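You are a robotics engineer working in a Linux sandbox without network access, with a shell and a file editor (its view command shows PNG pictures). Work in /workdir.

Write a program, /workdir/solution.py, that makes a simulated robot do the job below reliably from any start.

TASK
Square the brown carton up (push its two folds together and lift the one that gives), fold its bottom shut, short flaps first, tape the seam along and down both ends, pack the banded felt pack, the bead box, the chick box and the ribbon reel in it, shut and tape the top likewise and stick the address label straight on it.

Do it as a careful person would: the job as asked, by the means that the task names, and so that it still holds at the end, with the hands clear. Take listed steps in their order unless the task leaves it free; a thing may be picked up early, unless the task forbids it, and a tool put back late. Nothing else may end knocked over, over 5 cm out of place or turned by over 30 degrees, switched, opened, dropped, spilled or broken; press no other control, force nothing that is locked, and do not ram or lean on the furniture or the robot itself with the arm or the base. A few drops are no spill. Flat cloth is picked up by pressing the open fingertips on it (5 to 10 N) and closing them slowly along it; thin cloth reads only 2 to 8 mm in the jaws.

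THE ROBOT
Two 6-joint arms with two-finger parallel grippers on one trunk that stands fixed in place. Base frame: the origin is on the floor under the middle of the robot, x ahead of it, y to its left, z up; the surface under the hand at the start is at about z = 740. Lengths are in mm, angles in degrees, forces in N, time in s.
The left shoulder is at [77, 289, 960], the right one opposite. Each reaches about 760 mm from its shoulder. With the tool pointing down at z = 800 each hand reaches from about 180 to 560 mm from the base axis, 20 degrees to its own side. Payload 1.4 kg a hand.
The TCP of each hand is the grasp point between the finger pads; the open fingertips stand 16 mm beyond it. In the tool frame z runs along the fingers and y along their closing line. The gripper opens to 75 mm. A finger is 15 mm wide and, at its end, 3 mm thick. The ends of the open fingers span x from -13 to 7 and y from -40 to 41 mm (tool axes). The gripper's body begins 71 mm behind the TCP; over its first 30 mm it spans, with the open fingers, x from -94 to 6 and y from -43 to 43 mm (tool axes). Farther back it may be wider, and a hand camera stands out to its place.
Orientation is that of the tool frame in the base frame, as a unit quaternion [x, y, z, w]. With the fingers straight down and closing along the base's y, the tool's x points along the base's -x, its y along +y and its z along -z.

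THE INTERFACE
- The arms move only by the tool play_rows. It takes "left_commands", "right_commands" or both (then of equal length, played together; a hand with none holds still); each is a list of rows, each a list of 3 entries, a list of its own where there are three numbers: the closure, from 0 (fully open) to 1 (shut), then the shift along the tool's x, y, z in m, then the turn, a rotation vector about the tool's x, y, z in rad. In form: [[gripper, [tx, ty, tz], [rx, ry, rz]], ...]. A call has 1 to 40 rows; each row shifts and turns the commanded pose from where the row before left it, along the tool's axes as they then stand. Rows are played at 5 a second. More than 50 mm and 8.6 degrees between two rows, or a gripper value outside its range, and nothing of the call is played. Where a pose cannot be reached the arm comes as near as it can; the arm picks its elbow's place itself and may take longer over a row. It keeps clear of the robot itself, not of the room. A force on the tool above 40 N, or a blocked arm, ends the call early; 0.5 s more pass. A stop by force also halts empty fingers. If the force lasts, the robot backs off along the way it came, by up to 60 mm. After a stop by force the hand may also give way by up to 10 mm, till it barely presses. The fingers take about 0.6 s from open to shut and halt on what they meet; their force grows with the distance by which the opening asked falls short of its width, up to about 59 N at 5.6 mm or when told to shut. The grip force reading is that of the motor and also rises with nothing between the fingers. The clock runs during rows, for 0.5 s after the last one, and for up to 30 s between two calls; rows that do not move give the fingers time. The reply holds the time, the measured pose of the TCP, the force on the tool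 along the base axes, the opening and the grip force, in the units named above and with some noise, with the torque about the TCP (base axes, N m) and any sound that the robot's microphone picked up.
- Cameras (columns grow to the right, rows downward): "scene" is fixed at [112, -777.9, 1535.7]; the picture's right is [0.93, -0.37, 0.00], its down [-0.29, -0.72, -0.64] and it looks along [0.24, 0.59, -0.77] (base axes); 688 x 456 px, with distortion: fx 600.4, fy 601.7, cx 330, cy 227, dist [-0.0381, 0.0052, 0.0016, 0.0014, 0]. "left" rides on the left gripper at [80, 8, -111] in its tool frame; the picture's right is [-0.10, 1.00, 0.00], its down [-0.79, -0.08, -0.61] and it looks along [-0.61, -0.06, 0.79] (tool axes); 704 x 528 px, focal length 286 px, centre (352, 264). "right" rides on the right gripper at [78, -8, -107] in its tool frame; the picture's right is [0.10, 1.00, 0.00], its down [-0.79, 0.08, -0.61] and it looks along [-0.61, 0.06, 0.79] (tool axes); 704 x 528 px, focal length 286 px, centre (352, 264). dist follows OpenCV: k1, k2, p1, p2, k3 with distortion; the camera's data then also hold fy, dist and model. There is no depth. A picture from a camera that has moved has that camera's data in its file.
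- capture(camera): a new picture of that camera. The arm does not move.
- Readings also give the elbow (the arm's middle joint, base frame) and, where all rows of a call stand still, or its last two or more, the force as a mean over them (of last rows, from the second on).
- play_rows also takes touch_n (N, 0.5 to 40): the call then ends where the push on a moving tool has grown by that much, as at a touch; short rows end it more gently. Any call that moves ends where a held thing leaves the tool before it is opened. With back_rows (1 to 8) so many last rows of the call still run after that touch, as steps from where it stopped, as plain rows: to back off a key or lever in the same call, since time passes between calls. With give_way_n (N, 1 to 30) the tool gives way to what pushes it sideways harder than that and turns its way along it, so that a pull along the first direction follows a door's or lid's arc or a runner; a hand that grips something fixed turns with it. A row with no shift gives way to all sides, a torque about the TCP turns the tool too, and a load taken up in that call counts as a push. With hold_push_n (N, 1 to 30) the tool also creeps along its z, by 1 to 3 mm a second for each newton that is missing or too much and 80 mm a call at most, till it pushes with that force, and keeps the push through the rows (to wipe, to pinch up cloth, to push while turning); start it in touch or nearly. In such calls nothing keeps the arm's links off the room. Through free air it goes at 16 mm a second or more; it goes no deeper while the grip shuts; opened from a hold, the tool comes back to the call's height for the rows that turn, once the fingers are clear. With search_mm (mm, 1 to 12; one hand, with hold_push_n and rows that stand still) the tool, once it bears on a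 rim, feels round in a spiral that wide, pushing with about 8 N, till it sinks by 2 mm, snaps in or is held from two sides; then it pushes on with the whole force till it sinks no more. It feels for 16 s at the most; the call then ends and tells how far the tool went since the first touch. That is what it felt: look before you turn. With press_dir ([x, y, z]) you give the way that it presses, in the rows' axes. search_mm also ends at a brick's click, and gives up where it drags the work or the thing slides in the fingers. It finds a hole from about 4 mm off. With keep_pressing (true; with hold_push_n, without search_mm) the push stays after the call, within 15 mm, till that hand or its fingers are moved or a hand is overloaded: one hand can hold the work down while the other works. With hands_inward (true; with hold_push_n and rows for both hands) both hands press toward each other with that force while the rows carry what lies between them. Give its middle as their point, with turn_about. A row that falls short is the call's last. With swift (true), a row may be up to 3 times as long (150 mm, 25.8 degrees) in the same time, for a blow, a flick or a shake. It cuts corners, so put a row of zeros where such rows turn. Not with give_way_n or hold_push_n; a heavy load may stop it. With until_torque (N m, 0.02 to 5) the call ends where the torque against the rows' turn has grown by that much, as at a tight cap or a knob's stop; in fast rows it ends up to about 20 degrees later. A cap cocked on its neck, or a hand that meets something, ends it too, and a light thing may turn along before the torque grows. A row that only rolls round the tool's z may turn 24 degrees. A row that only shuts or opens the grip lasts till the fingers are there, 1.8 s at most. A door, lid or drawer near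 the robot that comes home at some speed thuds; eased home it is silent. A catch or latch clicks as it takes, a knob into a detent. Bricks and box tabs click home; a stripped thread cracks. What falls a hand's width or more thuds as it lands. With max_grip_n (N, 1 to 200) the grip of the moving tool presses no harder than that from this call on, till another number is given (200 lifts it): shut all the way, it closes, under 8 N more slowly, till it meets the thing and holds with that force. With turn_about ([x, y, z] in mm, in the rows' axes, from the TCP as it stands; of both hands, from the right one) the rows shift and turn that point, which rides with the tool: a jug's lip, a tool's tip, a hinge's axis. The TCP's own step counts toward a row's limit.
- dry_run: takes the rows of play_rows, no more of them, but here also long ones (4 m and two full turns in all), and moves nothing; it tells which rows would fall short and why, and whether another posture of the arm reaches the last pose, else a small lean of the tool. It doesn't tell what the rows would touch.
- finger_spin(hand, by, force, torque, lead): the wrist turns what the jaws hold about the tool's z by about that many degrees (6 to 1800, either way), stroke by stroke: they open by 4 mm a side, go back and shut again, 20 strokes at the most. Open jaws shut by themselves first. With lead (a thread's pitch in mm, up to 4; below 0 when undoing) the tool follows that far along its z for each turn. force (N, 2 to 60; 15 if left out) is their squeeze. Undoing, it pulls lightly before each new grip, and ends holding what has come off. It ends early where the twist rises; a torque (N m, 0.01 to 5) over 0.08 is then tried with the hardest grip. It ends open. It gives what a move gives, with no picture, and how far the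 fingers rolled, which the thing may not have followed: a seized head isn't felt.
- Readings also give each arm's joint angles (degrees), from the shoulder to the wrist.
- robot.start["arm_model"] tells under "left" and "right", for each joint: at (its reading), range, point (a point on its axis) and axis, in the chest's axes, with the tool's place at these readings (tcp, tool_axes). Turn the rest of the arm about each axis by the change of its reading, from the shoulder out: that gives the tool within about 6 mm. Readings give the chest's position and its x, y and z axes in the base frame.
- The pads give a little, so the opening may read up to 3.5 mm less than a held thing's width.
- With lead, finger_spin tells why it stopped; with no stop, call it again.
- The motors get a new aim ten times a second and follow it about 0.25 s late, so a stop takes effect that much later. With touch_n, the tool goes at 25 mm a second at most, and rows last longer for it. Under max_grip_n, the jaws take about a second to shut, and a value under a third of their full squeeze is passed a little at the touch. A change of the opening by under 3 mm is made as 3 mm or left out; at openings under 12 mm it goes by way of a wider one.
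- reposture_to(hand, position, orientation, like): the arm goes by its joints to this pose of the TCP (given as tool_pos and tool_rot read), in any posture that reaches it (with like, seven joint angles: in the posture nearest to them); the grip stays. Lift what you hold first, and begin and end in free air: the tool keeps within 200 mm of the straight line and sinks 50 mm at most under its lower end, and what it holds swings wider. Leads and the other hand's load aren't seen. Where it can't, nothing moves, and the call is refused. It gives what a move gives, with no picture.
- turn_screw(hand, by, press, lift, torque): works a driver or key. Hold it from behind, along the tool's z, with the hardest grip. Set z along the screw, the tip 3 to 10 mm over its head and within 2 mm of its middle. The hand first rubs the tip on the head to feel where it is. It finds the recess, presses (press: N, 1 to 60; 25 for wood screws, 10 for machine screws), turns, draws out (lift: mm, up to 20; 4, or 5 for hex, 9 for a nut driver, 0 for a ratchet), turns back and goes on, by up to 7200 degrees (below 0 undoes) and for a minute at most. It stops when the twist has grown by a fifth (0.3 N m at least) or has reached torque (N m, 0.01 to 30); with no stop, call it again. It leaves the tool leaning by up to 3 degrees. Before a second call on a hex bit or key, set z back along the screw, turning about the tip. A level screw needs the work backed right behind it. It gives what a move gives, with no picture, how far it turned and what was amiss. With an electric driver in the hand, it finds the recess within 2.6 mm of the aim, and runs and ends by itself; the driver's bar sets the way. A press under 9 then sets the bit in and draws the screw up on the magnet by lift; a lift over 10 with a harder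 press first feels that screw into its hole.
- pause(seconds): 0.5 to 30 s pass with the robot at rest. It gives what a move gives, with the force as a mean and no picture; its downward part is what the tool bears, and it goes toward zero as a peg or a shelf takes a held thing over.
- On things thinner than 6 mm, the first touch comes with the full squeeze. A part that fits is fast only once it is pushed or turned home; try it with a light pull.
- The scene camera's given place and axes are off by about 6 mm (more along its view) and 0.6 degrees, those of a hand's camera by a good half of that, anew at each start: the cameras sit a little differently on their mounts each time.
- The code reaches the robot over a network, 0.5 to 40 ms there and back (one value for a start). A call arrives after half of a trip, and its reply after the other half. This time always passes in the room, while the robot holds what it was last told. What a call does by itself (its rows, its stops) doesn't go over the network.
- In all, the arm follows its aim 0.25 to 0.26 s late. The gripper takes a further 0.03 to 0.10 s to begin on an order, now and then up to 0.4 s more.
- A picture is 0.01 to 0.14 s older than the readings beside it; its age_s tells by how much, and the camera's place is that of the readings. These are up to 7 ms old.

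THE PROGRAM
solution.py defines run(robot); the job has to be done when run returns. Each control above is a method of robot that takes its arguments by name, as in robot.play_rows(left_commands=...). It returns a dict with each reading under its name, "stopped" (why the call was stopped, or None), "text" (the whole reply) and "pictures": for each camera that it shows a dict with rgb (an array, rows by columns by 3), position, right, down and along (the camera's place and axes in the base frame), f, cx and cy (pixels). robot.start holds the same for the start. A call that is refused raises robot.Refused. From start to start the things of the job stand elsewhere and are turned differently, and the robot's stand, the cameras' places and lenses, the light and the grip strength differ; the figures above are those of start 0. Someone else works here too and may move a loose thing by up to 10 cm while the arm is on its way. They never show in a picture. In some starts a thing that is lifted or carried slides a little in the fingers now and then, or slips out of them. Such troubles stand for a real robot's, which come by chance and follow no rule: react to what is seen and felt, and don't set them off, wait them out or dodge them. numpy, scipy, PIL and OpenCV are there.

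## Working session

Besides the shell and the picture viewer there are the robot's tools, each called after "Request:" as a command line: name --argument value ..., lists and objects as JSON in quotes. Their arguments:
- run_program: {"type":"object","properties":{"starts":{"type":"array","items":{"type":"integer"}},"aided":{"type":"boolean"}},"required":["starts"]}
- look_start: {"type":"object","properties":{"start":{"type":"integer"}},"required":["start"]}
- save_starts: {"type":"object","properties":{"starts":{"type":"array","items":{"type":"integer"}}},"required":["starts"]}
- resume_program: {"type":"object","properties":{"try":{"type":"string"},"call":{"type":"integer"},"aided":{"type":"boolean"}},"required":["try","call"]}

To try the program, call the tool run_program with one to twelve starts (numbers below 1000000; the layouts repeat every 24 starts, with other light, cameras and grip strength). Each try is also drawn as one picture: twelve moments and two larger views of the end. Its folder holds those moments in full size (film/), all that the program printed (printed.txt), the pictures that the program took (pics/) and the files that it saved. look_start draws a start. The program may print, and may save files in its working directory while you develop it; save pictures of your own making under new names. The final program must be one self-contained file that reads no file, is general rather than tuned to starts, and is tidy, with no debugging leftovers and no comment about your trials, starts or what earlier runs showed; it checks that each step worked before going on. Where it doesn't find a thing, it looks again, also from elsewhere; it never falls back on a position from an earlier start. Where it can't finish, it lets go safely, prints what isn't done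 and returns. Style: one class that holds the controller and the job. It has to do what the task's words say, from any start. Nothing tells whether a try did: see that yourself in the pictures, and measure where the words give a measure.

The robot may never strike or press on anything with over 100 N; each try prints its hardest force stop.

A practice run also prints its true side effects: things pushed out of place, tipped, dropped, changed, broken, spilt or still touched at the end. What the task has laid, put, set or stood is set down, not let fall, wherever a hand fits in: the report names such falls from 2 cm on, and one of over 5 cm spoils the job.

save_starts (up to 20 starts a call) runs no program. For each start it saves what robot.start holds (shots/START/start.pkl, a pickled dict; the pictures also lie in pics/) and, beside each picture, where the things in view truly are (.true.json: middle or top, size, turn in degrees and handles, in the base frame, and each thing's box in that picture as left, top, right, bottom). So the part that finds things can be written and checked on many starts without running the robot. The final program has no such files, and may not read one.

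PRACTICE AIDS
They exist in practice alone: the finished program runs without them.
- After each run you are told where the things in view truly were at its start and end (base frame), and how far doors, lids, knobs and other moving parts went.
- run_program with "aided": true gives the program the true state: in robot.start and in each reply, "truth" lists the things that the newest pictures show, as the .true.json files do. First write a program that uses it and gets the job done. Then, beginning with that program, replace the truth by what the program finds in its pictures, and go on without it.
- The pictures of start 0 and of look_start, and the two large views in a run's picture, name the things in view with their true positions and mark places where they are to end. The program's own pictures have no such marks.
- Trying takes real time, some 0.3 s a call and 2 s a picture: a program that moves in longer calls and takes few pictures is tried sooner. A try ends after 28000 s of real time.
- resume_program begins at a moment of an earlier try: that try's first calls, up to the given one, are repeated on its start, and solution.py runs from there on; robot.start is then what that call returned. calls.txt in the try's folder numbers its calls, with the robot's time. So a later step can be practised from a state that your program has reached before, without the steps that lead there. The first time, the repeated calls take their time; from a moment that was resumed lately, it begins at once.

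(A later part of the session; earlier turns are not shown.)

View /workdir/v/o.png

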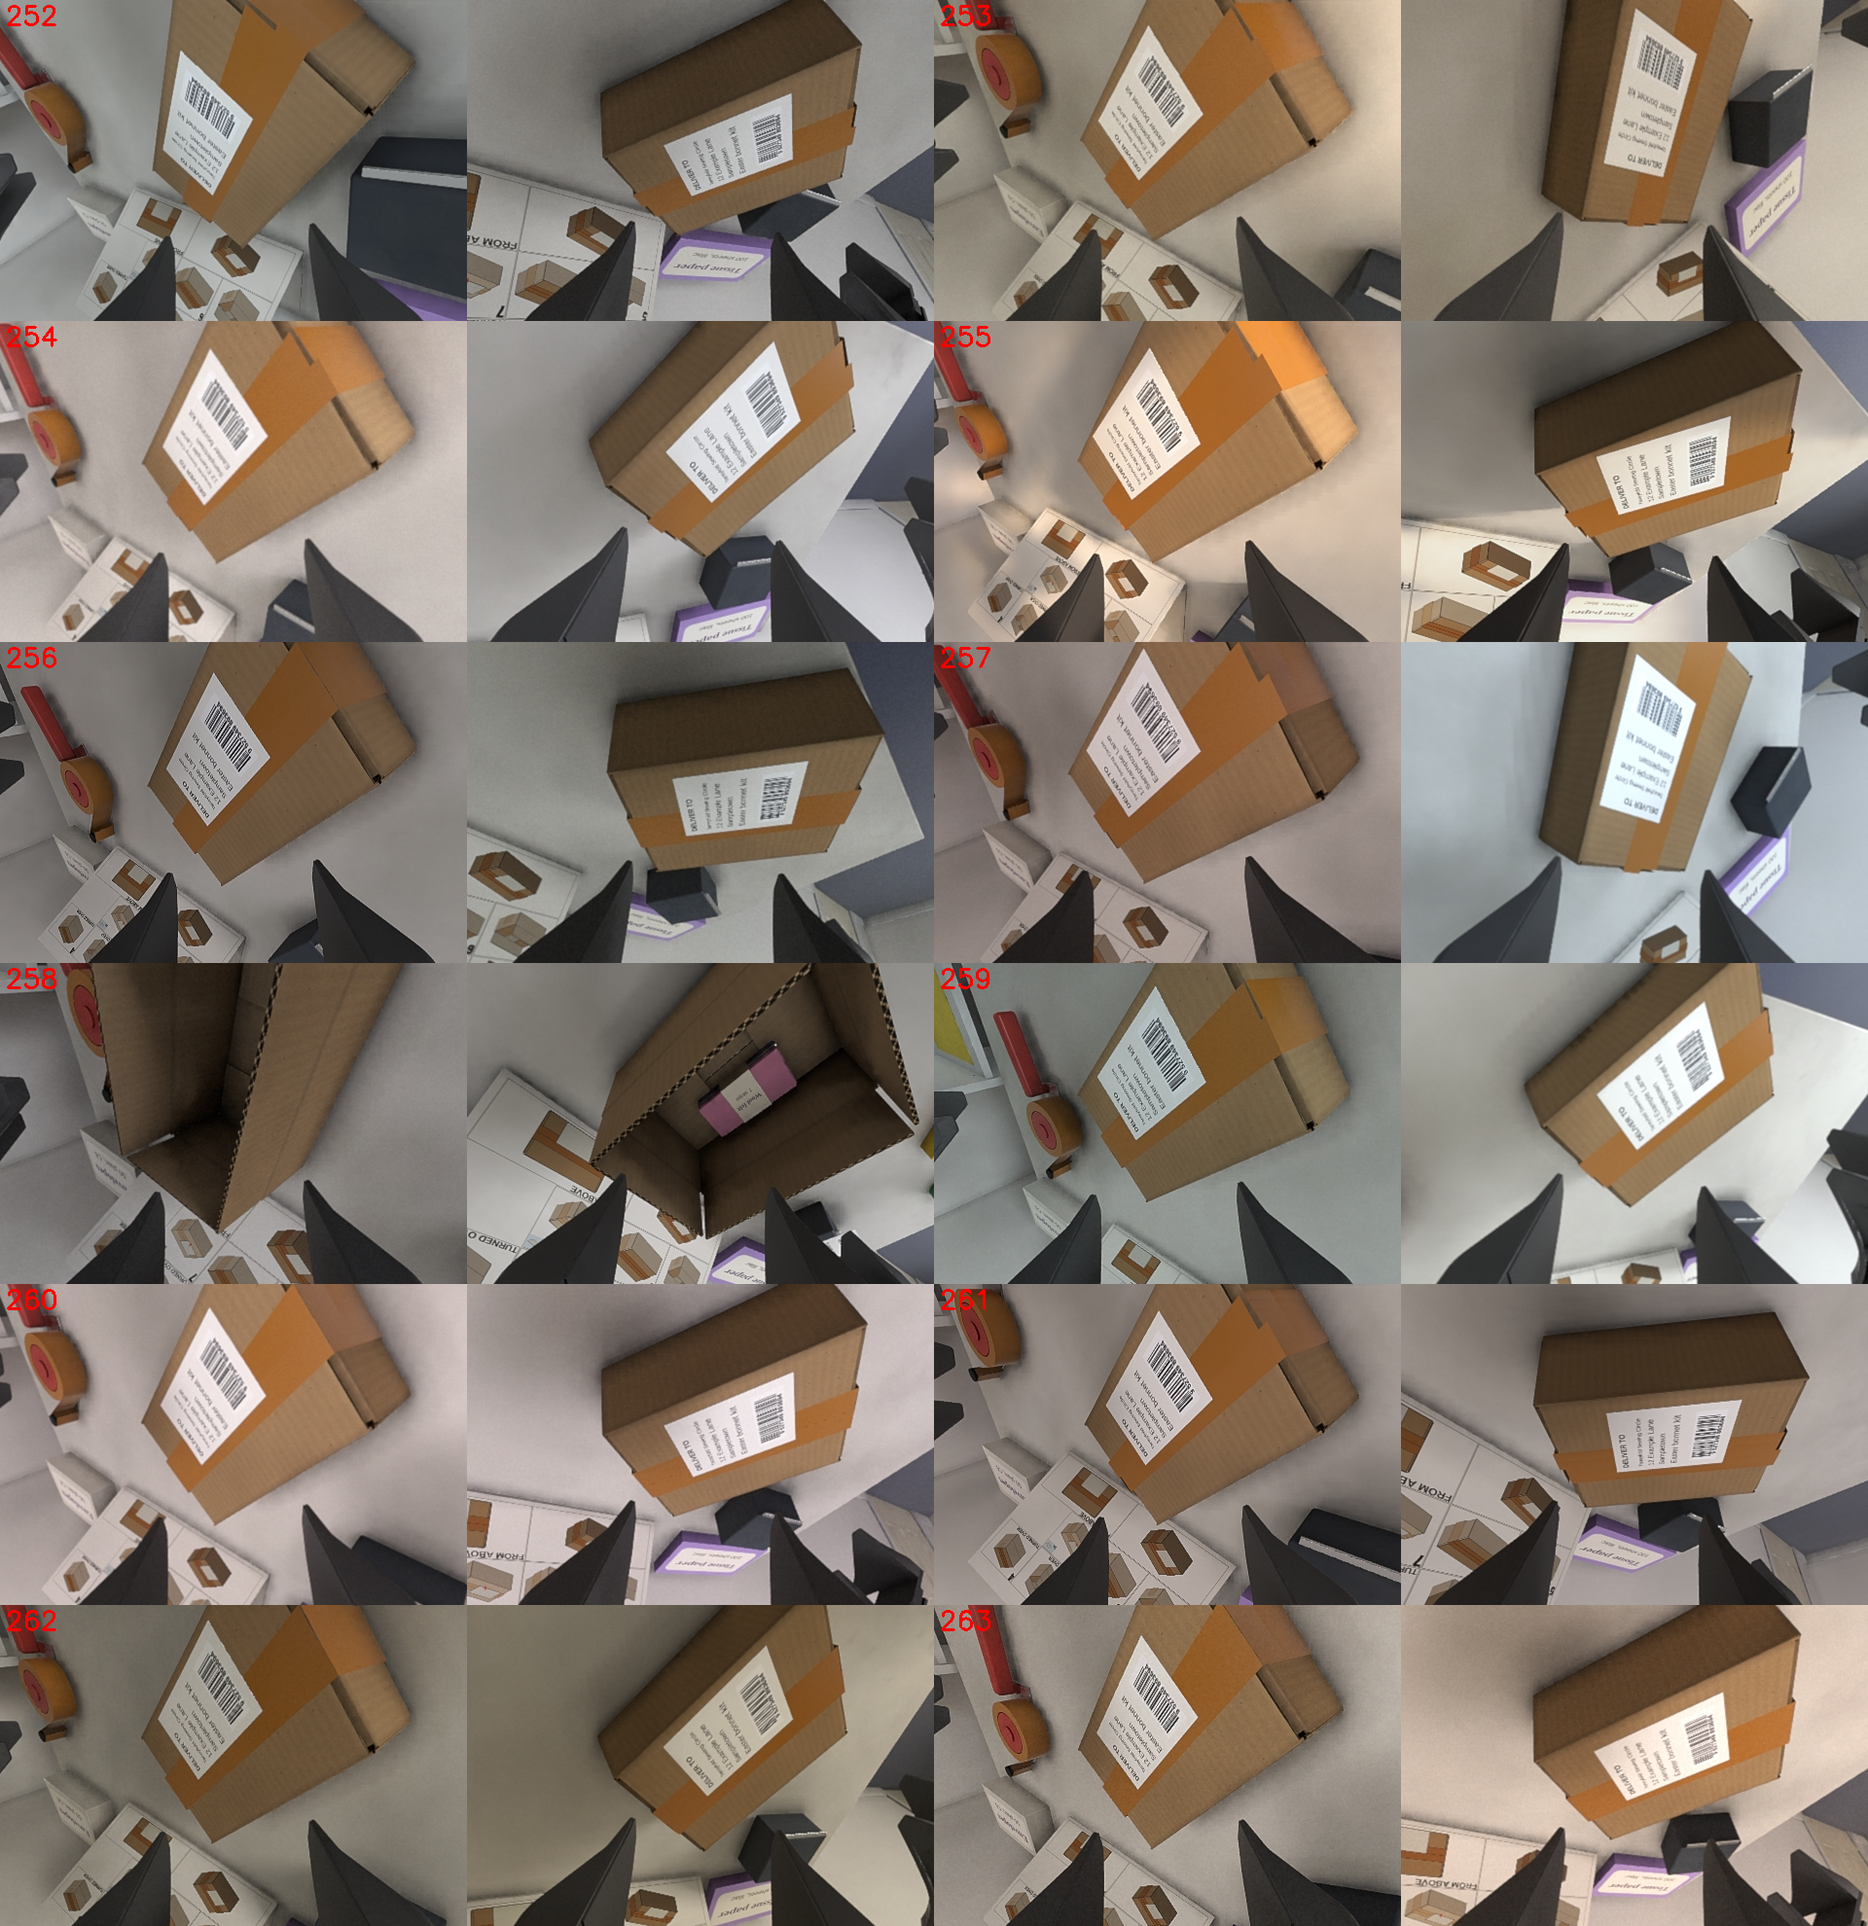

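```bash
cd /workdir && tail -3 /tmp/m1.out | cut -c1-300; cat src/27_goods.py | head -22; grep -n "^BEAM" src/*.py; cat > /tmp/p1.py <<'E'
import sys; sys.path.insert(0,'/workdir')
from x3 import *
for k in range(24):
    g=Blind(k); g.say=lambda *a:0; g.blocks.pop('things',0); g.survey([]); g.blocks["back"] = vec(g.places["feeder"][0] + 300, -100, 885), np.eye(3), vec(200, 500, 145)
    r=[]
    for n in GOODS:
        ws={h:g.plan_pick(h,n,g.places[n],MOST_LEAN) for h in SIDE}; c=min([w['cost'] for w in ws.values() if w],default=999)
        if c>30: r.append('%s %s %.0f'%(n,f0(g.places[n]),c))
    print(k,r)
E
export OMP_NUM_THREADS=1; time python3 /tmp/p1.py
```

```text
3 OK W [ 435. -145.] flat[408 -252 -178] chick[485 220 -90] flat[403 -218 -133] flat[370 -215 -90] felt[370 -40 -20] bead[370 -70 5] chick[370 -40 -20] t 900 cpu 58
Trouble while trying to pack the bead box: the bead box lies out of reach.
18 OK W [ 445. -100.] flat[373 -201 -84] felt[455 250 0] flat[350 -140 -90] felt[400 -40 30] ribbon[400 -40 -20] t 793 cpu 53


# The goods: half their sizes, and for each its side of the carton, how far out it lies and what it lies on.
GOODS = {"felt pack": vec(55.5, 26.5, 13), "bead box": vec(35, 22.5, 14), "chick box": vec(42.5, 20, 17.5),
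         "ribbon reel": vec(27, 27, 12)}
STOWAGE = {"felt pack": (1, 31, None), "bead box": (1, 35, "felt pack"), "chick box": (-1, 37, None),
           "ribbon reel": (-1, 33, "chick box")}
FLOOR, MOST_LEAN, STORE = 7.0, 52, vec(370, 130)
DOWN = frame(-Z, X)


def filled(half):
    """Balls (x, y, z, radius) that fill a flat block."""
    reach = half[:2] - half[2]
    x, y = combinations(np.linspace(-reach[0], reach[0], 4), (-reach[1], reach[1]))
    return np.column_stack([x, y, 0 * x, 0 * x + half[2]])


def spins(half):
    """The turns after which a thing lies as before."""
    return np.arange(0, 360, 15 if half[0] == half[1] else 180)

src/10_geometry.py:28:BEAM = np.array([50.0, 0.0, 820.0]), np.eye(3), np.array([115.0, 495.0, 55.0])
0 []
1 ['chick box [642 31 136] 37']
2 []
3 []
4 []
5 ['chick box [652 -23 117] 34']
6 []
7 []
8 []
9 []
10 []
11 []
12 []
13 []
14 ['felt pack [540 22 95] 36']
15 []
16 []
17 []
18 ['bead box [215 247 272] 999']
19 []
20 []
21 []
22 []
23 []
real	0m11.275s
user	0m10.438s
sys	0m0.656s
```

```bash
cd /workdir && ls src && cat src/*.py | cmp - solution.py && echo same && wc -l src/*.py && cat /tmp/p1.py
```

```text
10_geometry.py
20_carton.py
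25_gun.py
27_goods.py
28_sight.py
30_control.py
35_look.py
38_room.py
40_square.py
50_turn.py
60_fold.py
70_tape.py
80_pack.py
85_label.py
90_job.py
same
   209 src/10_geometry.py
   133 src/20_carton.py
    37 src/25_gun.py
    33 src/27_goods.py
   241 src/28_sight.py
   409 src/30_control.py
   286 src/35_look.py
   124 src/38_room.py
    70 src/40_square.py
   191 src/50_turn.py
    93 src/60_fold.py
   296 src/70_tape.py
   171 src/80_pack.py
   107 src/85_label.py
   107 src/90_job.py
  2507 total
import sys; sys.path.insert(0,'/workdir')
from x3 import *
for k in range(24):
    g=Blind(k); g.say=lambda *a:0; g.blocks.pop('things',0); g.survey([]); g.blocks["back"] = vec(g.places["feeder"][0] + 300, -100, 885), np.eye(3), vec(200, 500, 145)
    r=[]
    for n in GOODS:
        ws={h:g.plan_pick(h,n,g.places[n],MOST_LEAN) for h in SIDE}; c=min([w['cost'] for w in ws.values() if w],default=999)
        if c>30: r.append('%s %s %.0f'%(n,f0(g.places[n]),c))
    print(k,r)
```

```bash
cd /workdir && cat src/80_pack.py
```

```text
    # ------------------------------------------------------------------ the goods

    def plan_pick(self, hand, name, place, lean):
        """A way down to a thing, which the jaws take across its width; the hand leans by so much at the most."""
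        centre, axes, half = bulk(name, place)[name]
        most = min(lean, 20 if half[2] > 16 else 10)  # more roll would lift one finger over the thing
        tilt, roll, spin, aside = combinations(np.arange(-lean, lean + 1, 4), range(-most, most + 1, 10), spins(half),
                                               (-1, 0, 1) if lean and half[0] > half[1] else (0,))
        tool = axes @ turn(Z, spin) @ DOWN @ turn(Y, tilt) @ turn(X, roll)
        tip = TIP + times(np.where(half[0] > half[1], 9, 2), X)
        depth = np.minimum(13 + np.abs(roll) / 2 + np.abs(tilt) / 10, 2 * half[2] - 5 - np.abs(roll) / 2 - 10 * np.abs(sin(tilt)))
        place = centre + times(half[2] - depth, Z) + times(aside * (half[0] - 17), axes[:, 0])
        blocks = self.surroundings(name) + [(BEAM[0] + min(12 + 4 * self.attempt, 20) * X, *BEAM[1:])]
        knots = [dict(place=place + times(height, unit(Z - tool[:, :, 2])), axes=tool, blocks=blocks,
                      dislike=np.abs(tilt) / 6 + np.abs(roll) / 3 + 6 * np.abs(aside)) for height in (80, 40, 0)]
        return self.plan(hand, knots, tip, min(2 * half[1] + 22, STROKE), PARKED, rigid=True, touching=True)

    def grip_on(self, hand, name, q):
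        """The pose that a thing takes in the tool's frame when the jaws shut on it at these joint angles."""
        position, tool = self.pose(hand, q)
        return tool.T @ (self.blocks[name][0] - position) * vec(1, 0, 1), frame(tool[2] * vec(1, 0, 1), X + 0.01 * Z)

    def miss(self, hand, name, way):
        self.lost.append(name)
        self.follow({hand: way}, [1, 0], mm=20)
        raise Trouble(f"the {name} isn't between the fingers")

    def pick(self, hand, name, lean):
        """Take a thing and lift it."""
        way = self.approach(name, lambda: {hand: self.plan_pick(hand, name, self.places[name], lean)})[hand]
        self.settle(hand, way["q"][1], mm=15)
        self.settle(hand, way["q"][2])
        if self.attempt < 3 and not self.stays(name, hand, way["q"][2]):
            self.miss(hand, name, way)
        half, (point, held) = GOODS[name], self.grip_on(hand, name, self.angles(hand))
        squeeze, least = (9, 2 * half[1] - 18) if name == "felt pack" else (20, 2 * half[2] - 4)
        most = 2 * half[1] + 4 + 25 * abs(self.pose(hand)[1][2, 1])
        if not least < self.jaws(hand, 0, max_grip_n=squeeze) < most:
            self.let_go(hand, way["opening"])
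            self.miss(hand, name, way)
        balls, self.way_back = filled(half), way
        self.hold(hand, name, (point, held), np.column_stack([point + balls[:, :3] @ held.T, balls[:, 3]]))
        self.follow({hand: way}, [1, 0], mm=20)

    def plan_set(self, hand, name, grip, place):
        """A way on which a held thing comes down on the table."""
        (point, held), (centre, axes, half) = grip, bulk(name, place)[name]
        knots = [dict(place=centre + height * Z, axes=axes @ turn(Z, spins(half)) @ held.T, blocks=self.surroundings("table", name))
                 for height in (70, 20, 0)]
        return self.plan(hand, knots, point, 2 * half[1] + 14, PARKED, rigid=True)

    def pickers(self, name, place):
        """The ways of those hands that can take a thing at a place nearly as well as either, the best first."""
        ways = {hand: self.plan_pick(hand, name, place, MOST_LEAN) for hand in SIDE}
        hands = sorted(filter(ways.get, SIDE), key=lambda hand: ways[hand]["cost"])
        return {hand: ways[hand] for hand in hands if ways[hand]["cost"] < ways[hands[0]]["cost"] + 6 + 10 * self.attempt}

    def draw_clear(self, name, takeable):
        """Press on a thing that the jaws can't get at, and draw it to a place nearby at which they can."""
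        others = [footprint(block) for block in self.surroundings("table", "back", name)]
        tools, push = ATTITUDES[ATTITUDES[:, 2, 2] < -cos(55)], 12 if name == "gun" else 5

        def room(place):
            blocks = bulk(name, place).values()
            return min(min(block_gaps(spots(block), others).min(), self.ashore(block) or -99) for block in blocks)

        def planner():
            start = self.places[name]
            centre, _, half = next(iter(bulk(name, start).values()))
            shifts = [length * heading(deg) for length in (60, 100, 140, 180) for deg in (180, 150, 210, 120, 240, 90, 270, 30, 330)]
            for shift in shifts:
                if min(room(start + share * shift) for share in (0.3, 0.6, 1)) > min(room(start), 15) - 2 and takeable(start + 0.7 * shift):
                    knots = [press_knot(centre + share * shift + (half[2] + height) * Z, Z, force, self.within_reach(name), tools)
                             for share, height, force in ((0, 60, 0), (0, 4, 0), (0, 0, push), (0.5, 0, push), (1, 0, push), (0.9, 4, 0), (0.9, 60, 0))]
                    return self.best_hand(lambda hand: self.plan(hand, knots, TIP, 0, PARKED, touching=True))
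            raise NoWay(f"the {name} lies out of reach")

        self.lost.append(name)
        self.follow((self.begin if name == "gun" and self.leaning else self.approach)(name, planner), range(1, 7))
        self.lost.remove(name)
        self.locate(name)

    def move_thing(self, name, places):
        """Take a thing to the first of some places that a hand can bring it to."""
        grips = {hand: self.grip_on(hand, name, way["q"][2]) for hand, way in self.pickers(name, self.places[name]).items()}
        if not grips:
            return self.draw_clear(name, lambda place: self.pickers(name, place))
        for place in places:
            for hand, grip in grips.items():
                if self.plan_set(hand, name, grip, place):
                    self.pick(hand, name, MOST_LEAN)
                    return self.set_down(hand, chain([place], places))
        raise NoWay(f"there is no room for the {name}")

    def set_down(self, hand, places):
        """Set a held thing down at the first of some places that the hand can reach, else where it was taken."""
        name, grip = self.held[hand]
        ways = ((self.plan_set(hand, name, grip, place), place) for place in places)
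        way, place = next((pair for pair in ways if pair[0]), (self.way_back, self.places[name]))
        self.park(OTHER[hand])
        self.arrive({hand: {**way, "opening": 0}})
        self.follow({hand: way}, [1], mm=15)
        self.settle(hand, way["q"][2])
        self.let_go(hand, way["opening"])
        self.note(name, place)
        self.follow({hand: way}, [1, 0], mm=20)

    def plan_stow(self, box, name, grip):
        """A way on which the right hand lowers a thing into the carton.

        The short flaps will sweep both ends of the carton, so the things lie in two stacks across its middle. The
        hand nearly fills the carton; it leans so as to reach the sides.
        """
        (centre, axes), (point, held), half = box, grip, GOODS[name]
        side, out, under = STOWAGE[name]
        floor = TABLE + FLOOR + (2 * GOODS[under][2] if under else 0)
        last = axes @ turn(X, side * 18) @ frame(-Z, -X)
        place = vec(*centre[:2], floor + 3 + np.abs(last[2] @ held) @ half) + axes @ vec(6, side * out, 0) - last @ (point * Z)
        blocks = self.surroundings("carton") + open_carton(box, dict.fromkeys(FLAPS, 0))
        knots = []
        for height in (205, 170, 135, 105, 80, 60, 40, 22, 0):
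            pitch, ahead, back, rise = combinations(np.arange(0, height / 5 + 1, 5), np.arange(0, height / 6 + 1, 8),
                                                    np.linspace(0, min(5 + height / 3, out), 4), (0,) if height else (0, 3, 6, 9, 12))
            knots.append(dict(place=place + times(height + rise, Z) + times(ahead, axes[:, 0]) - times(side * back, axes[:, 1]),
                              axes=axes @ turn(X, side * 18) @ turn(Y, -pitch) @ frame(-Z, -X), blocks=blocks,
                              dislike=rise / 3 + 3 * back * (height == 0)))
        way = self.plan("right", knots, 0 * Z, 2 * half[1] + 7, PARKED)
        return way and {**way, "opening": 0}

    def stow(self):
        name, grip = self.held["right"]
        ways = self.approach("carton", lambda: {"right": self.plan_stow(self.box, name, grip)})
        self.follow(ways, [1, 2], mm=16)
        trim = self.track(ways, range(3, 9), gain=0.5, most=4, mm=12)
        self.let_go("right", 2 * GOODS[name][1] + 7)
        self.forget(name)
        self.follow(ways, range(7, -1, -1), trim=trim, mm=16)

    def handovers(self, name):
        """Places beside the carton from which the right hand can take a thing upright, the easy ones first."""
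        for most in (5, np.inf):
            for y, x, azimuth in zip(*combinations((-40, -70, -10, 20), (400, 370, 430), (-20, -45, 5, 30, -70))):
                way = self.ashore(bulk(name, (x, y, azimuth))[name]) > 10 and self.plan_pick("right", name, (x, y, azimuth), 0)
                if way and way["cost"] < most:
                    yield vec(x, y, azimuth)

    def shows_inside(self, name, view):
        """Whether a thing's colour shows inside the open carton."""
        pixels = np.argwhere(view.mask(name))[:, ::-1]
        origin, axes = view.camera(self.error[view.hand])
        rays = view.rays(pixels) @ axes.T
        rim = origin + times((self.box[0][2] + HALF_HEIGHT - origin[2]) / rays[:, 2], rays)
        return (np.abs((rim - self.box[0]) @ self.box[1]) < OUTSIDE + 5 * Z).all(1).sum() > 120

    def look_inside(self, name):
        self.park("left")
        return self.shows_inside(name, *self.overview(self.box[0] + 20 * Z, ["right"], 0))

    def pack(self, name):
        if self.attempt and self.look_inside(name):
            return self.forget(name)
        self.bring(PACKING[:2], PACKING[2])
        for _ in range(3):
            if not self.plan_pick("right", name, self.places[name], 0):
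                self.move_thing(name, chain(self.handovers(name), self.free_places(name, [], WORK)))
        self.pick("right", name, 0)
        self.stow()
        if not (self.shows_inside(name, self.view("right")) or self.look_inside(name)):
            self.note(name, self.places[name])
            raise Trouble(f"the {name} doesn't show in the carton")
```

```bash
cd /workdir && cat src/38_room.py src/90_job.py src/27_goods.py; cat x3.py; cat /tmp/m1.py
```

```text
    # ------------------------------------------------------------------ making room

    def ashore(self, block):
        """How far a level block stays from the table's near and left edges; beyond them, zero."""
        return max(((spots(block)[:, :2] - self.corner) * vec(1, -1)).min(), 0)

    def gap(self, names, zones):
        """How far some things stay from some zones."""
        return min(block_gaps(spots(block), zones).min() for name in names for block in bulk(name, self.places[name]).values())

    def work_zones(self, work):
        """Where the opened carton stands while it is shut, is turned over, and stands while it is packed."""
        return [patch((*work, WORK_AZIMUTH), -135, 135, 100), patch((*work, 0), -125, 115, 105), patch(PACKING, -125, 125, 95)]

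    def flat_zones(self, goal):
        """Where the flat carton and the fingers go as it is drawn to a place, squared there and taken to be shut."""
        start, squared = self.places["flat carton"], vec(*goal[:2] + SLIDE * heading(goal[2])[:2], goal[2])
        return ([patch(between(start, goal, share), -110, 260, 124) for share in np.linspace(0.1, 1, 6)] + [patch(goal, -145, 290, 25)]
                + [patch(place, -115, 115, 120) for place in np.linspace(squared, (*self.work, WORK_AZIMUTH - 180), 4)[:3]])

    def choose_work(self, best):
        """The place near the best one for both hands at which the carton has the most room while it is shut."""

        def dislike(work):
            zones = self.work_zones(work)
            return (np.linalg.norm((work - best) / vec(12, 30)) ** 2 + np.maximum(25 - self.gap(["feeder"], zones), 0) / 3
                    + (self.ashore(patch((*work, WORK_AZIMUTH), -100, 100, 65)) == 0) * (450 - work[0]) / 5
                    + sum(self.gap([name], zones) < 0 for name in GOODS if name in self.blocks))

        self.work = min(best + np.column_stack(combinations((-10, 0, 10), range(-45, 31, 15))), key=dislike)

    def awkwardness(self, goal):
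        """How ill a place suits the squaring: for the arms' reach, the table's edge and the things that are in the way."""
        steps = [(2, 0, 0, 14, 0), (2, 18, 1, 0, 0), (30, 6, 0, 0, 0), (80, 4, 0, 0, 0), (105, 4, 0, 0, SLIDE)]
        ways, zones = self.squaring(on_table(goal), steps, dict.fromkeys(SIDE, 0)), self.flat_zones(goal)
        fixed = self.surroundings("table", "carton", *GOODS)
        shortfalls = [(16 - margin(way["aims"]).min()) / 5 for way in ways.values()]
        shortfalls += [(20 - self.clearance(hand, way["q"], fixed, way["opening"]).min()) / 8 for hand, way in ways.items()]
        shortfalls += [(15 - self.gap(["feeder", "gun"], zones)) / 6, (15 - self.gap(["feeder"], [patch(goal, SLIDE - 195, 0, 124)])) / 6,
                       (370 + max(-190 - goal[1], 0) / 2 + 3 * max(goal[2] + 90, 0) - goal[0]) / 15,
                       3 * (self.ashore(patch(goal, -125, 270, 70)) == 0)]
        return (np.maximum(shortfalls, 0) ** 2).sum()

    def squaring_place(self, leeway):
        """The flat carton's own place if that is nearly as good as the best one near it, else the best one."""
        place = self.places["flat carton"]
        best = min(np.column_stack(combinations(range(350, 451, 20), range(-240, -89, 25), (-96, -90))),
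                   key=lambda goal: self.awkwardness(goal) + np.linalg.norm(goal - place) / 100 + np.linalg.norm(goal - FLAT_PLACE) / 70
                   + 0.7 * sum(self.gap([name], self.flat_zones(goal)) < 10 for name in GOODS))
        near = np.linalg.norm((place - best) * vec(1, 1, 2)) < 4 * leeway
        return place if near or self.awkwardness(place) < self.awkwardness(best) + leeway else best

    def free_places(self, name, zones, near):
        """Places for a thing that lie clear of the zones and of the other things, the roomiest and nearest first."""
        others = [footprint(block) for block in self.surroundings("table", name)]
        x, y, azimuth = combinations(np.arange(200, 620, 15), np.arange(-680, 380, 15), range(-90, 90, 30))
        points = np.column_stack([x, y, 0 * x + TABLE])[:, None] + spots((0 * Z, np.eye(3), GOODS[name])) @ np.swapaxes(turn(Z, azimuth), 1, 2)
        room = block_gaps(points, others).min(1)
        free = block_gaps(points, others + zones).min(1) > 20
        dislike = np.maximum(55 - room, 0) / 8 + np.hypot(x - near[0], y - near[1]) / 60
        for index in np.flatnonzero(free)[np.argsort(dislike[free])]:
            place = vec(x[index], y[index], azimuth[index])
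            if self.ashore(bulk(name, place)[name]) > 14:
                yield place

    def review(self, zones):
        """Look again for the goods near some zones, in case somebody has moved them."""
        names = [name for name in GOODS if self.gap([name], zones) < 110]
        if names:
            self.park("right")
            views = self.overview(vec(400, 20, TABLE), ["left"])
            for name in names:
                score, place = self.spot(views, name)
                if score > FAIR_MATCH and 15 < np.linalg.norm((place - self.places[name])[:2]) < 130:
                    self.note(name, place)

    def tidy(self, zones):
        """Move the goods out of some zones, till a look shows none in them."""
        for _ in range(3):
            with suppress(NoWay):
                self.review(zones)
            if self.gap(GOODS, zones) >= 8:
                return
            for name in sorted(GOODS, key=lambda name: self.places[name][1]):
                self.achieve(f"move the {name} out of the way", lambda: self.move_thing(
                    name, chain(self.free_places(name, zones, STORE), self.free_places(name, [], STORE))), lambda: self.gap([name], zones) >= 8)

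    def plan_drag(self, poses, arms, push=7, above=50):
        """Ways on which both hands press on a face, far apart, and draw it along; a function gives its middle and axes."""
        steps = [(0, above, 0), (0, 4, 0), *[(share, 0, push) for share in (0, 0.33, 0.67, 1)], (1, 4, 0), (1, above, 0)]
        tools, blocks, choices = ATTITUDES[ATTITUDES[:, 2, 2] < -cos(30)], self.surroundings("carton", "table"), []
        for arm in arms:
            arm = arm * np.sign((poses(0.33)[1] @ arm)[1])
            with suppress(Trouble):
                choices.append(self.plan_both("draw the carton", {hand: dict(point=TIP, opening=0, touching=True, knots=[
                    press_knot(poses(share)[0] + poses(share)[1] @ (height * Z + SIDE[hand] * arm), Z, force, blocks, tools)
                    for share, height, force in steps]) for hand in SIDE}))
                choices[-1]["left"]["cost"] += (200 - np.linalg.norm(arm)) / 4
        return min(choices, key=lambda ways: sum(way["cost"] for way in ways.values()), default={"left": None})

    def draw_flat(self, goal):
        def place(share):
            start = self.places["flat carton"]
            return between(start, goal, share * 45 / max(abs(goal[2] - start[2]), 45))

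        def face(share):
            origin, axes = on_table(place(share))
            return origin + axes @ vec(HALF_WIDTH, 0, 7), axes

        self.follow(self.approach("flat carton", lambda: self.plan_drag(face, DRAG_ARMS)), range(1, 8))
        self.note("flat carton", place(1))
        self.locate("flat carton")

    def make_room(self):
        """Move the goods that are in the way, and draw the flat carton to where the hands can square it."""
        self.choose_work(WORK)
        for leeway in (2.5, 2.5, 3, 4, 6, 8):
            goal = self.squaring_place(leeway)
            self.tidy(self.work_zones(self.work) + self.flat_zones(goal))
            if goal is self.places["flat carton"]:
                return
            self.draw_flat(goal)
        raise Trouble("the flat carton doesn't come to where it has room")

    # ------------------------------------------------------------------ the job

    def look_round(self):
        """Find all things; what stands behind them or beside the table is kept clear of as a whole."""
        self.blocks.update(things=(vec(500, 0, TABLE + 40), np.eye(3), vec(450, 900, 45)),
                           back=(vec(800, -250, 885), np.eye(3), vec(190, 330, 145)))
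        missing = [name for name, score in self.survey(self.tour(5 * self.attempt)).items() if score < FAIR_MATCH - 0.1]
        if missing:
            self.forget(*TURNS, "carton")
            self.places = {}
            raise Trouble(f"the {missing[0]} can't be found")
        self.forget("things")
        self.gun_home = self.places["gun"]
        self.blocks["back"] = vec(self.places["feeder"][0] + 300, -100, 885), np.eye(3), vec(200, 500, 145)
        self.blocks["side"] = vec(300, self.corner[1] - TABLE_LENGTH - 370, 1000), np.eye(3), vec(900, 300, 1000)

    def put_down(self, hand):
        """Set down what a hand holds."""
        name, _ = self.held[hand]
        if name == "gun":
            self.lay_gun()
        elif name in GOODS:
            self.set_down(hand, self.free_places(name, [], self.places[name]))

    def recover(self):
        """After trouble: ease the arms, let go of the carton, draw back, put down what is held and look at the carton."""
        self.play({hand: [self.rest(hand, self.angles(hand))] for hand in SIDE})
        for hand in SIDE:
            if self.held[hand] and self.held[hand][0] == "flap":
                self.let_go(hand, 40)
            self.draw_back(hand)
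        self.set_commands()
        for hand in SIDE:
            if self.held[hand]:
                with suppress(Trouble):
                    self.put_down(hand)
        while self.lost:
            with suppress(Trouble):
                self.locate(self.lost.pop())
        if self.places:
            self.locate("carton" if self.box else "flat carton")

    def achieve(self, what, step, reached=None):
        """Do a step till it has reached its end; without a test for that, till it goes through."""
        last = None
        for attempt in range(ATTEMPTS):
            if reached and reached():
                return
            self.attempt, self.cramped, last = attempt, isinstance(last, NoWay), None
            try:
                step()
                if not reached:
                    return
            except Trouble as trouble:
                print(f"Trouble while trying to {what}: {trouble}.")
                last = trouble
                try:
                    self.recover()
                except Trouble:
                    self.recover()
        if not (reached and reached()):
            raise Stuck(f"{ATTEMPTS} attempts to {what} have failed")

    def stands(self):
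        return abs(self.box[1][2, 2]) > 0.7

    def steps(self):
        """The job: for each step its words, its action and, unless it checks itself, a test for its end."""

        def shut(end):
            return [(f"fold the {end}'s short flaps", self.fold_short, lambda: min(self.bends[1:3]) > 22),
                    (f"crease the {end}'s short flaps", self.crease_short, None),
                    (f"fold the {end}'s long flaps", self.fold_long, lambda: min(self.bends[3:5]) > 36),
                    (f"tape the {end}", self.seal, None)]

        return [("find the things", self.look_round, None),
                ("turn the tape gun to the hand", self.ready_gun, self.gun_is_handy),
                ("square the carton up", self.square, lambda: self.box is not None),
                ("stand it bottom up", self.stand_bottom_up, self.stands),
                *shut("bottom"),
                ("lay the carton down", self.lay_down, lambda: not self.stands()),
                ("stand it top up", self.stand_top_up, self.stands),
                *[(f"pack the {name}", lambda name=name: self.pack(name), None) for name in STOWAGE],
                ("choose a place for the packed carton", lambda: self.choose_work(TOP_WORK), None),
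                *shut("top"),
                ("put the tape gun back", lambda: self.slide_gun(self.gun_home), lambda: self.gun_lies_at(self.gun_home)),
                ("stick the label on", self.label, None),
                ("take the hands away", lambda: self.park(*SIDE), None)]

    def work_through(self):
        """Do the job; where it can't be finished, let go safely and tell what is left."""
        steps = self.steps()
        try:
            while steps:
                self.achieve(*steps[0])
                steps.pop(0)
            print("The carton is packed, taped and labelled.")
        except Exception as trouble:
            print(f"Giving up: {trouble!r}. Not done: {'; '.join(step[0] for step in steps)}.")
            for last_step in (self.recover, lambda: self.park(*SIDE)):
                with suppress(Exception):
                    last_step()


def run(robot):
    Packer(robot).work_through()


# The goods: half their sizes, and for each its side of the carton, how far out it lies and what it lies on.
GOODS = {"felt pack": vec(55.5, 26.5, 13), "bead box": vec(35, 22.5, 14), "chick box": vec(42.5, 20, 17.5),
         "ribbon reel": vec(27, 27, 12)}
STOWAGE = {"felt pack": (1, 31, None), "bead box": (1, 35, "felt pack"), "chick box": (-1, 37, None),
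           "ribbon reel": (-1, 33, "chick box")}
FLOOR, MOST_LEAN, STORE = 7.0, 52, vec(370, 130)
DOWN = frame(-Z, X)


def filled(half):
    """Balls (x, y, z, radius) that fill a flat block."""
    reach = half[:2] - half[2]
    x, y = combinations(np.linspace(-reach[0], reach[0], 4), (-reach[1], reach[1]))
    return np.column_stack([x, y, 0 * x, 0 * x + half[2]])


def spins(half):
    """The turns after which a thing lies as before."""
    return np.arange(0, 360, 15 if half[0] == half[1] else 180)


# The label: how far the fingertips reach on to it, how much its free part droops, and its place on the carton.
PINCH, DROOP, LABEL_SPOT = 14.0, 13.0, vec(0, -28, HALF_HEIGHT + CARD / 2)
DABS = (50, 38, 26, 14, 2, -10, -22, -34, -44, -52)  # from its free end to the held one
LABEL_BALLS = np.array([(x, y, z, 22) for x in (-25, 25) for y, z in ((0, 40), (-12, 95), (12, 95))], float)


def label_knot(label, grips, pitch, place, blocks):
    """A knot at which the fingertips hold the label by its faces, at a place in its level axes; the jaws slope down."""
    centre, axes = label
    return dict(place=centre + apply(axes, place), axes=axes @ turn(X, -pitch) @ grips, blocks=blocks)
from dev import *
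def rep(g,W):
    for h,w in W.items():
        R=g.pose(h,w['q'])[1]; print('  ',h,'cost %.1f'%w['cost'],'margin %.0f'%margin(w['aims']).min(),'z',f2(R[0,:,2]),f2(R[-1,:,2]),'x',f2(R[0,:,0]),f2(R[-1,:,0]),'steps',f0(angle_between(R[1:],R[:-1])))
def errs(g,W,k): return ' '.join(f0(g.pose(h,None,TIP)[0]-g.pose(h,W[h]['q'][k],TIP)[0])+f1(g.push(h,TIP)) for h in W)
def stand(x,y,az,z=864): return A(x,y,z),frame(Z,-heading(az))
def carry(g,start,goal,roll,ends,fine=True):
    t=time.time(); W=g.plan_carry(start,goal,roll,ends); rep(g,W); print('plan %.1f s'%(time.time()-t))
    g.arrive(W,g.surroundings()+[whole_carton(start,ends)]); n=len(W['left']['q'])
    for ks in ([[1,2]]+[[k] for k in range(3,n-2)]+[[n-2,n-1]] if fine else [list(range(1,n))]):
        g.follow(W,ks,mm=10,deg=3.5); c,B=g.true_box(); print(*[f0(B.T@(g.pose(h,None,TIP)[0]-c)) for h in SIDE],errs(g,W,ks[-1]),end=''); g.show()
def why(g,hand,knots,point,opening,beside=None,touching=False,rigid=False):
    "which knots have no pose, and the best margins"
    able=True
    for i,k in enumerate(knots):
        q=g.solve(hand,k['place'],k['axes'],point).reshape(-1,6); room=np.minimum(margin(q),margin(g.loaded(hand,q,k.get('force',0*Z),point))); room=np.where(np.isfinite(k.get('dislike',0)+room),room,-99)
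        ok=room>1.5; gap=np.full(len(q),-99.); ag=gap.copy()
        if ok.any():
            gap[ok]=g.clearance(hand,q[ok],k['blocks'],opening,touching)
            if beside is not None: ag[ok]=g.arms_gap(hand,q[ok],beside['q'][i] if isinstance(beside,dict) else beside,opening)
        fin=(gap>0)&((ag>ARMS_APART) if beside is not None else True); able=able&fin if rigid else fin
        print('   knot',i,'reach',ok.sum(),'free',(gap>0).sum(),'apart',fin.sum(),'rigid',able.sum(),'margin %.0f gap %.0f arms %.0f'%(room.max(),gap.max(),ag[gap>0].max() if (gap>0).any() else -99),f0(q[room.argmax()]))
def explain(g):
    "make plan print why it fails"
    old=g.plan
    def plan(hand,knots,point,opening,beside=None,rigid=False,touching=False):
        w=old(hand,knots,point,opening,beside,rigid,touching)
        if w is None: print(' no way',hand); why(g,hand,knots,point,opening,beside,touching,rigid)
        return w
    g.plan=plan
def fold(g,box,names,steps,others,mock=False,fine=True,watch=30,w=30,along={},back=True):
    "steps: (deg, r, force, rise)"
    K={h:[hook_knot(box,names[h],d,r,f,g.surroundings()+open_carton(box,others),w,along.get(h,0),up) for d,r,f,up in steps] for h in names}
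    t=time.time(); W=g.plan_both('fold',{h:dict(knots=K[h],point=TIP,opening=w,touching=True) for h in SIDE}) if len(names)==2 else {h:g.plan_one(h,'fold',K[h],TIP,w,touching=True) for h in names}
    W={h:W[h] for h in SIDE if h in W}; rep(g,W); print('plan %.1f s'%(time.time()-t))
    g.arrive(W,g.surroundings()+open_carton(box,{**{n:0 for n in FLAPS},**others})); n=len(steps)
    for ks in ([[k] for k in range(1,n)] if fine else [list(range(1,n))]):
        g.follow(W,ks); k=ks[-1]; print(steps[k][0],errs(g,W,k),end=''); c,B=g.show()
        if not mock and (np.linalg.norm(c-box[0])>watch or abs(B[:,0]@box[1][:,1])>.25): return False
    return True
SHORT={'left':'left','right':'right'}; LONG={'left':'far','right':'near'}
def press(g,box,names,steps,others,mock=False,watch=30,w=0):
    "steps: (deg, r, force)"
    K={h:[fold_knot(box,names[h],d,r,f,.25,g.surroundings()+open_carton(box,{**others,**{n:max(d,0) for n in names.values()}})) for d,r,f in steps] for h in names}
    t=time.time(); W=g.plan_both('fold',{h:dict(knots=K[h],point=TIP,opening=w,touching=True) for h in SIDE})
    W={h:W[h] for h in SIDE if h in W}; rep(g,W); print('plan %.1f s'%(time.time()-t))
    g.arrive(W,g.surroundings()+open_carton(box,{**{n:0 for n in FLAPS},**others})); n=len(steps)
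    for k in g.track(W,range(1,n)):
        print(steps[k][0],errs(g,W,k),end=''); c,B=g.show()
        if not mock and (np.linalg.norm(c-box[0])>watch or abs(B[:,0]@box[1][:,1])>.25): return None
    return W
def look(g,hand,target,dist=260,name=None,dirs=None,blocks=None):
    cam=A(80,0,-111); view=apply(ATTITUDES,unit(A(-.12,0,1)))
    w=g.plan_one(hand,'look',[dict(place=target-dist*view,axes=ATTITUDES,blocks=blocks or g.surroundings(),dislike=0 if dirs is None else 30*(1-view@unit(dirs)))],cam,g.opening[hand])
    g.travel({hand:w['q'][0]},blocks=blocks); return g.snap(hand,name)
def cross(b): return upright(b[0],b[1][:,[1,0,2]])
def lie(g,name=None,crosswise=False):
    "truth of a lying carton in lying() axes"
    c,B=g.show(name); z=B[:,2]*np.sign(B[0,2]); y=B[:,0 if crosswise else 1]; y=-y*np.sign(y[2]); return c,np.column_stack([np.cross(y,z),y,z])
def loud(g):
    old=g.arrive
    def arrive(W,*a):
        if all('cost' in w for w in W.values()): rep(g,W)
        old(W,*a)
    g.arrive=arrive
def inspect(g,name='i'):
    "dev: pictures of both ends and the top of the carton"
    c,B=g.box; x=B[:,0]; I=[]
    for i,(hand,t,d,dist) in enumerate((('right',c+x*113,-x-.75*Z,210),('left',c-x*113,x-.9*Z,200),('left',c+48*Z,-Z-.1*Y,230))):
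        try:
            g.park(OTHER[hand]); I.append(look(g,hand,t,dist,name+str(i),d)['rgb'][...,::-1])
        except Trouble as e: print('inspect',e)
    if INRUN and I: cv2.imwrite(name+'.png',np.hstack(I))
def log_roll(g,hook=None):
    old=g.roll
    def roll(lane,along,height,tilt,*a,**k):
        if hook: hook(old,lane,along,height,tilt,a,k)
        m=old(lane,along,height,tilt,*a,**k); c,B=lane['box']; p=g.pose('right',None,g.gun_in_hand[0])[0]
        g.say('%4d %3d %3d'%(along,height,tilt),'at',f1(B.T@(p-c)),'F',f1(lane['force']),'sh',f0(lane['shift']),g.reading['heard']); return m
    g.roll=roll
import sys; sys.path.insert(0,'/workdir')
from x3 import *
import dev
for k in map(int,sys.argv[1:]):
    g=Blind(k); L=[]; g.say=lambda *a:L.append(a); acts=[]
    def wrap(n,info):
        f=getattr(g,n)
        def w(*a): 
            r=f(*a); acts.append(info(*a)); return r
        setattr(g,n,w)
    wrap('move_thing',lambda n,p:n.split()[0]+f0(g.places[n])); wrap('note',lambda n,p:'flat'+f0(p) if n=='flat carton' else '')
    t=time.time()
    try: go(g); r='OK'
    except Exception as e: r='FAIL after step %s: %s %s'%(L[-1][1] if L else None,e,[f.name for f in traceback.extract_tb(e.__traceback__)][2:7])
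    print(k,r,'W',g.work,' '.join(a for a in acts if a),'t %.0f cpu %.0f'%(g.reading['t'],time.time()-t))
```

```bash
cd /workdir && tail -40 runs/145_start258/printed.txt; ls runs | grep -E "start(18|42|66|90|210|234|258)$"; diff <(sed -n '/def plan_pick/,/def grip_on/p' v144.py) <(sed -n '/def plan_pick/,/def grip_on/p' v145.py)
```

```text
Trouble while trying to pack the bead box: the bead box lies out of reach.
Trouble while trying to pack the bead box: the bead box lies out of reach.
Trouble while trying to pack the bead box: the bead box lies out of reach.
Trouble while trying to pack the bead box: the bead box lies out of reach.
Trouble while trying to pack the bead box: the bead box lies out of reach.
Trouble while trying to pack the bead box: the bead box lies out of reach.
Giving up: Stuck('6 attempts to pack the bead box have failed'). Not done: pack the bead box; pack the chick box; pack the ribbon reel; choose a place for the packed carton; fold the top's short flaps; crease the top's short flaps; fold the top's long flaps; tape the top; put the tape gun back; stick the label on; take the hands away.
105_start18
115_start66
118_start66
119_start66
121_start66
122_start66
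126_start90
132_start42
141_start210
142_start210
142_start234
143_start210
145_start258
```

```bash
cd /workdir && for r in 105_start18 126_start90 132_start42 141_start210 142_start210 142_start234 143_start210; do echo "== $r"; grep -iE "trouble|giving|packed|bead" runs/$r/printed.txt | cut -c1-200 | head -12; done; ls v14*.py; diff v141.py v145.py | grep -n -B3 -A12 "most = min(lean" | head -60
```

```text
== 105_start18
== 126_start90
== 132_start42
== 141_start210
Trouble while trying to fold the bottom's short flaps: the carton isn't where it was.
Giving up: Stuck("6 attempts to fold the bottom's short flaps have failed"). Not done: fold the bottom's short flaps; crease the bottom's short flaps; fold the bottom's long flaps; tape the bottom; la
== 142_start210
== 142_start234
== 143_start210
v141.py
v144.py
v145.py
152-<         tilt, roll, spin, aside = combinations(np.arange(-lean, lean + 1, 4), range(-20, 21, 10) if slanted else (0,), spins(half),
153-<                                                (-1, 0, 1) if slanted and half[0] > half[1] else (0,))
154----
155:>         most = min(lean, 20 if half[2] > 16 else 10)  # more roll would lift one finger over the thing
156->         tilt, roll, spin, aside = combinations(np.arange(-lean, lean + 1, 4), range(-most, most + 1, 10), spins(half),
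157->                                                (-1, 0, 1) if lean and half[0] > half[1] else (0,))
158-2115a2146,2150
159->     def miss(self, hand, name, way):
160->         self.lost.append(name)
161->         self.follow({hand: way}, [1, 0], mm=20)
162->         raise Trouble(f"the {name} isn't between the fingers")
163-> 
164-2122,2123c2157
165-<             self.follow({hand: way}, [1, 0], mm=20)
166-<             raise Trouble(f"the {name} isn't between the fingers")
167----
```

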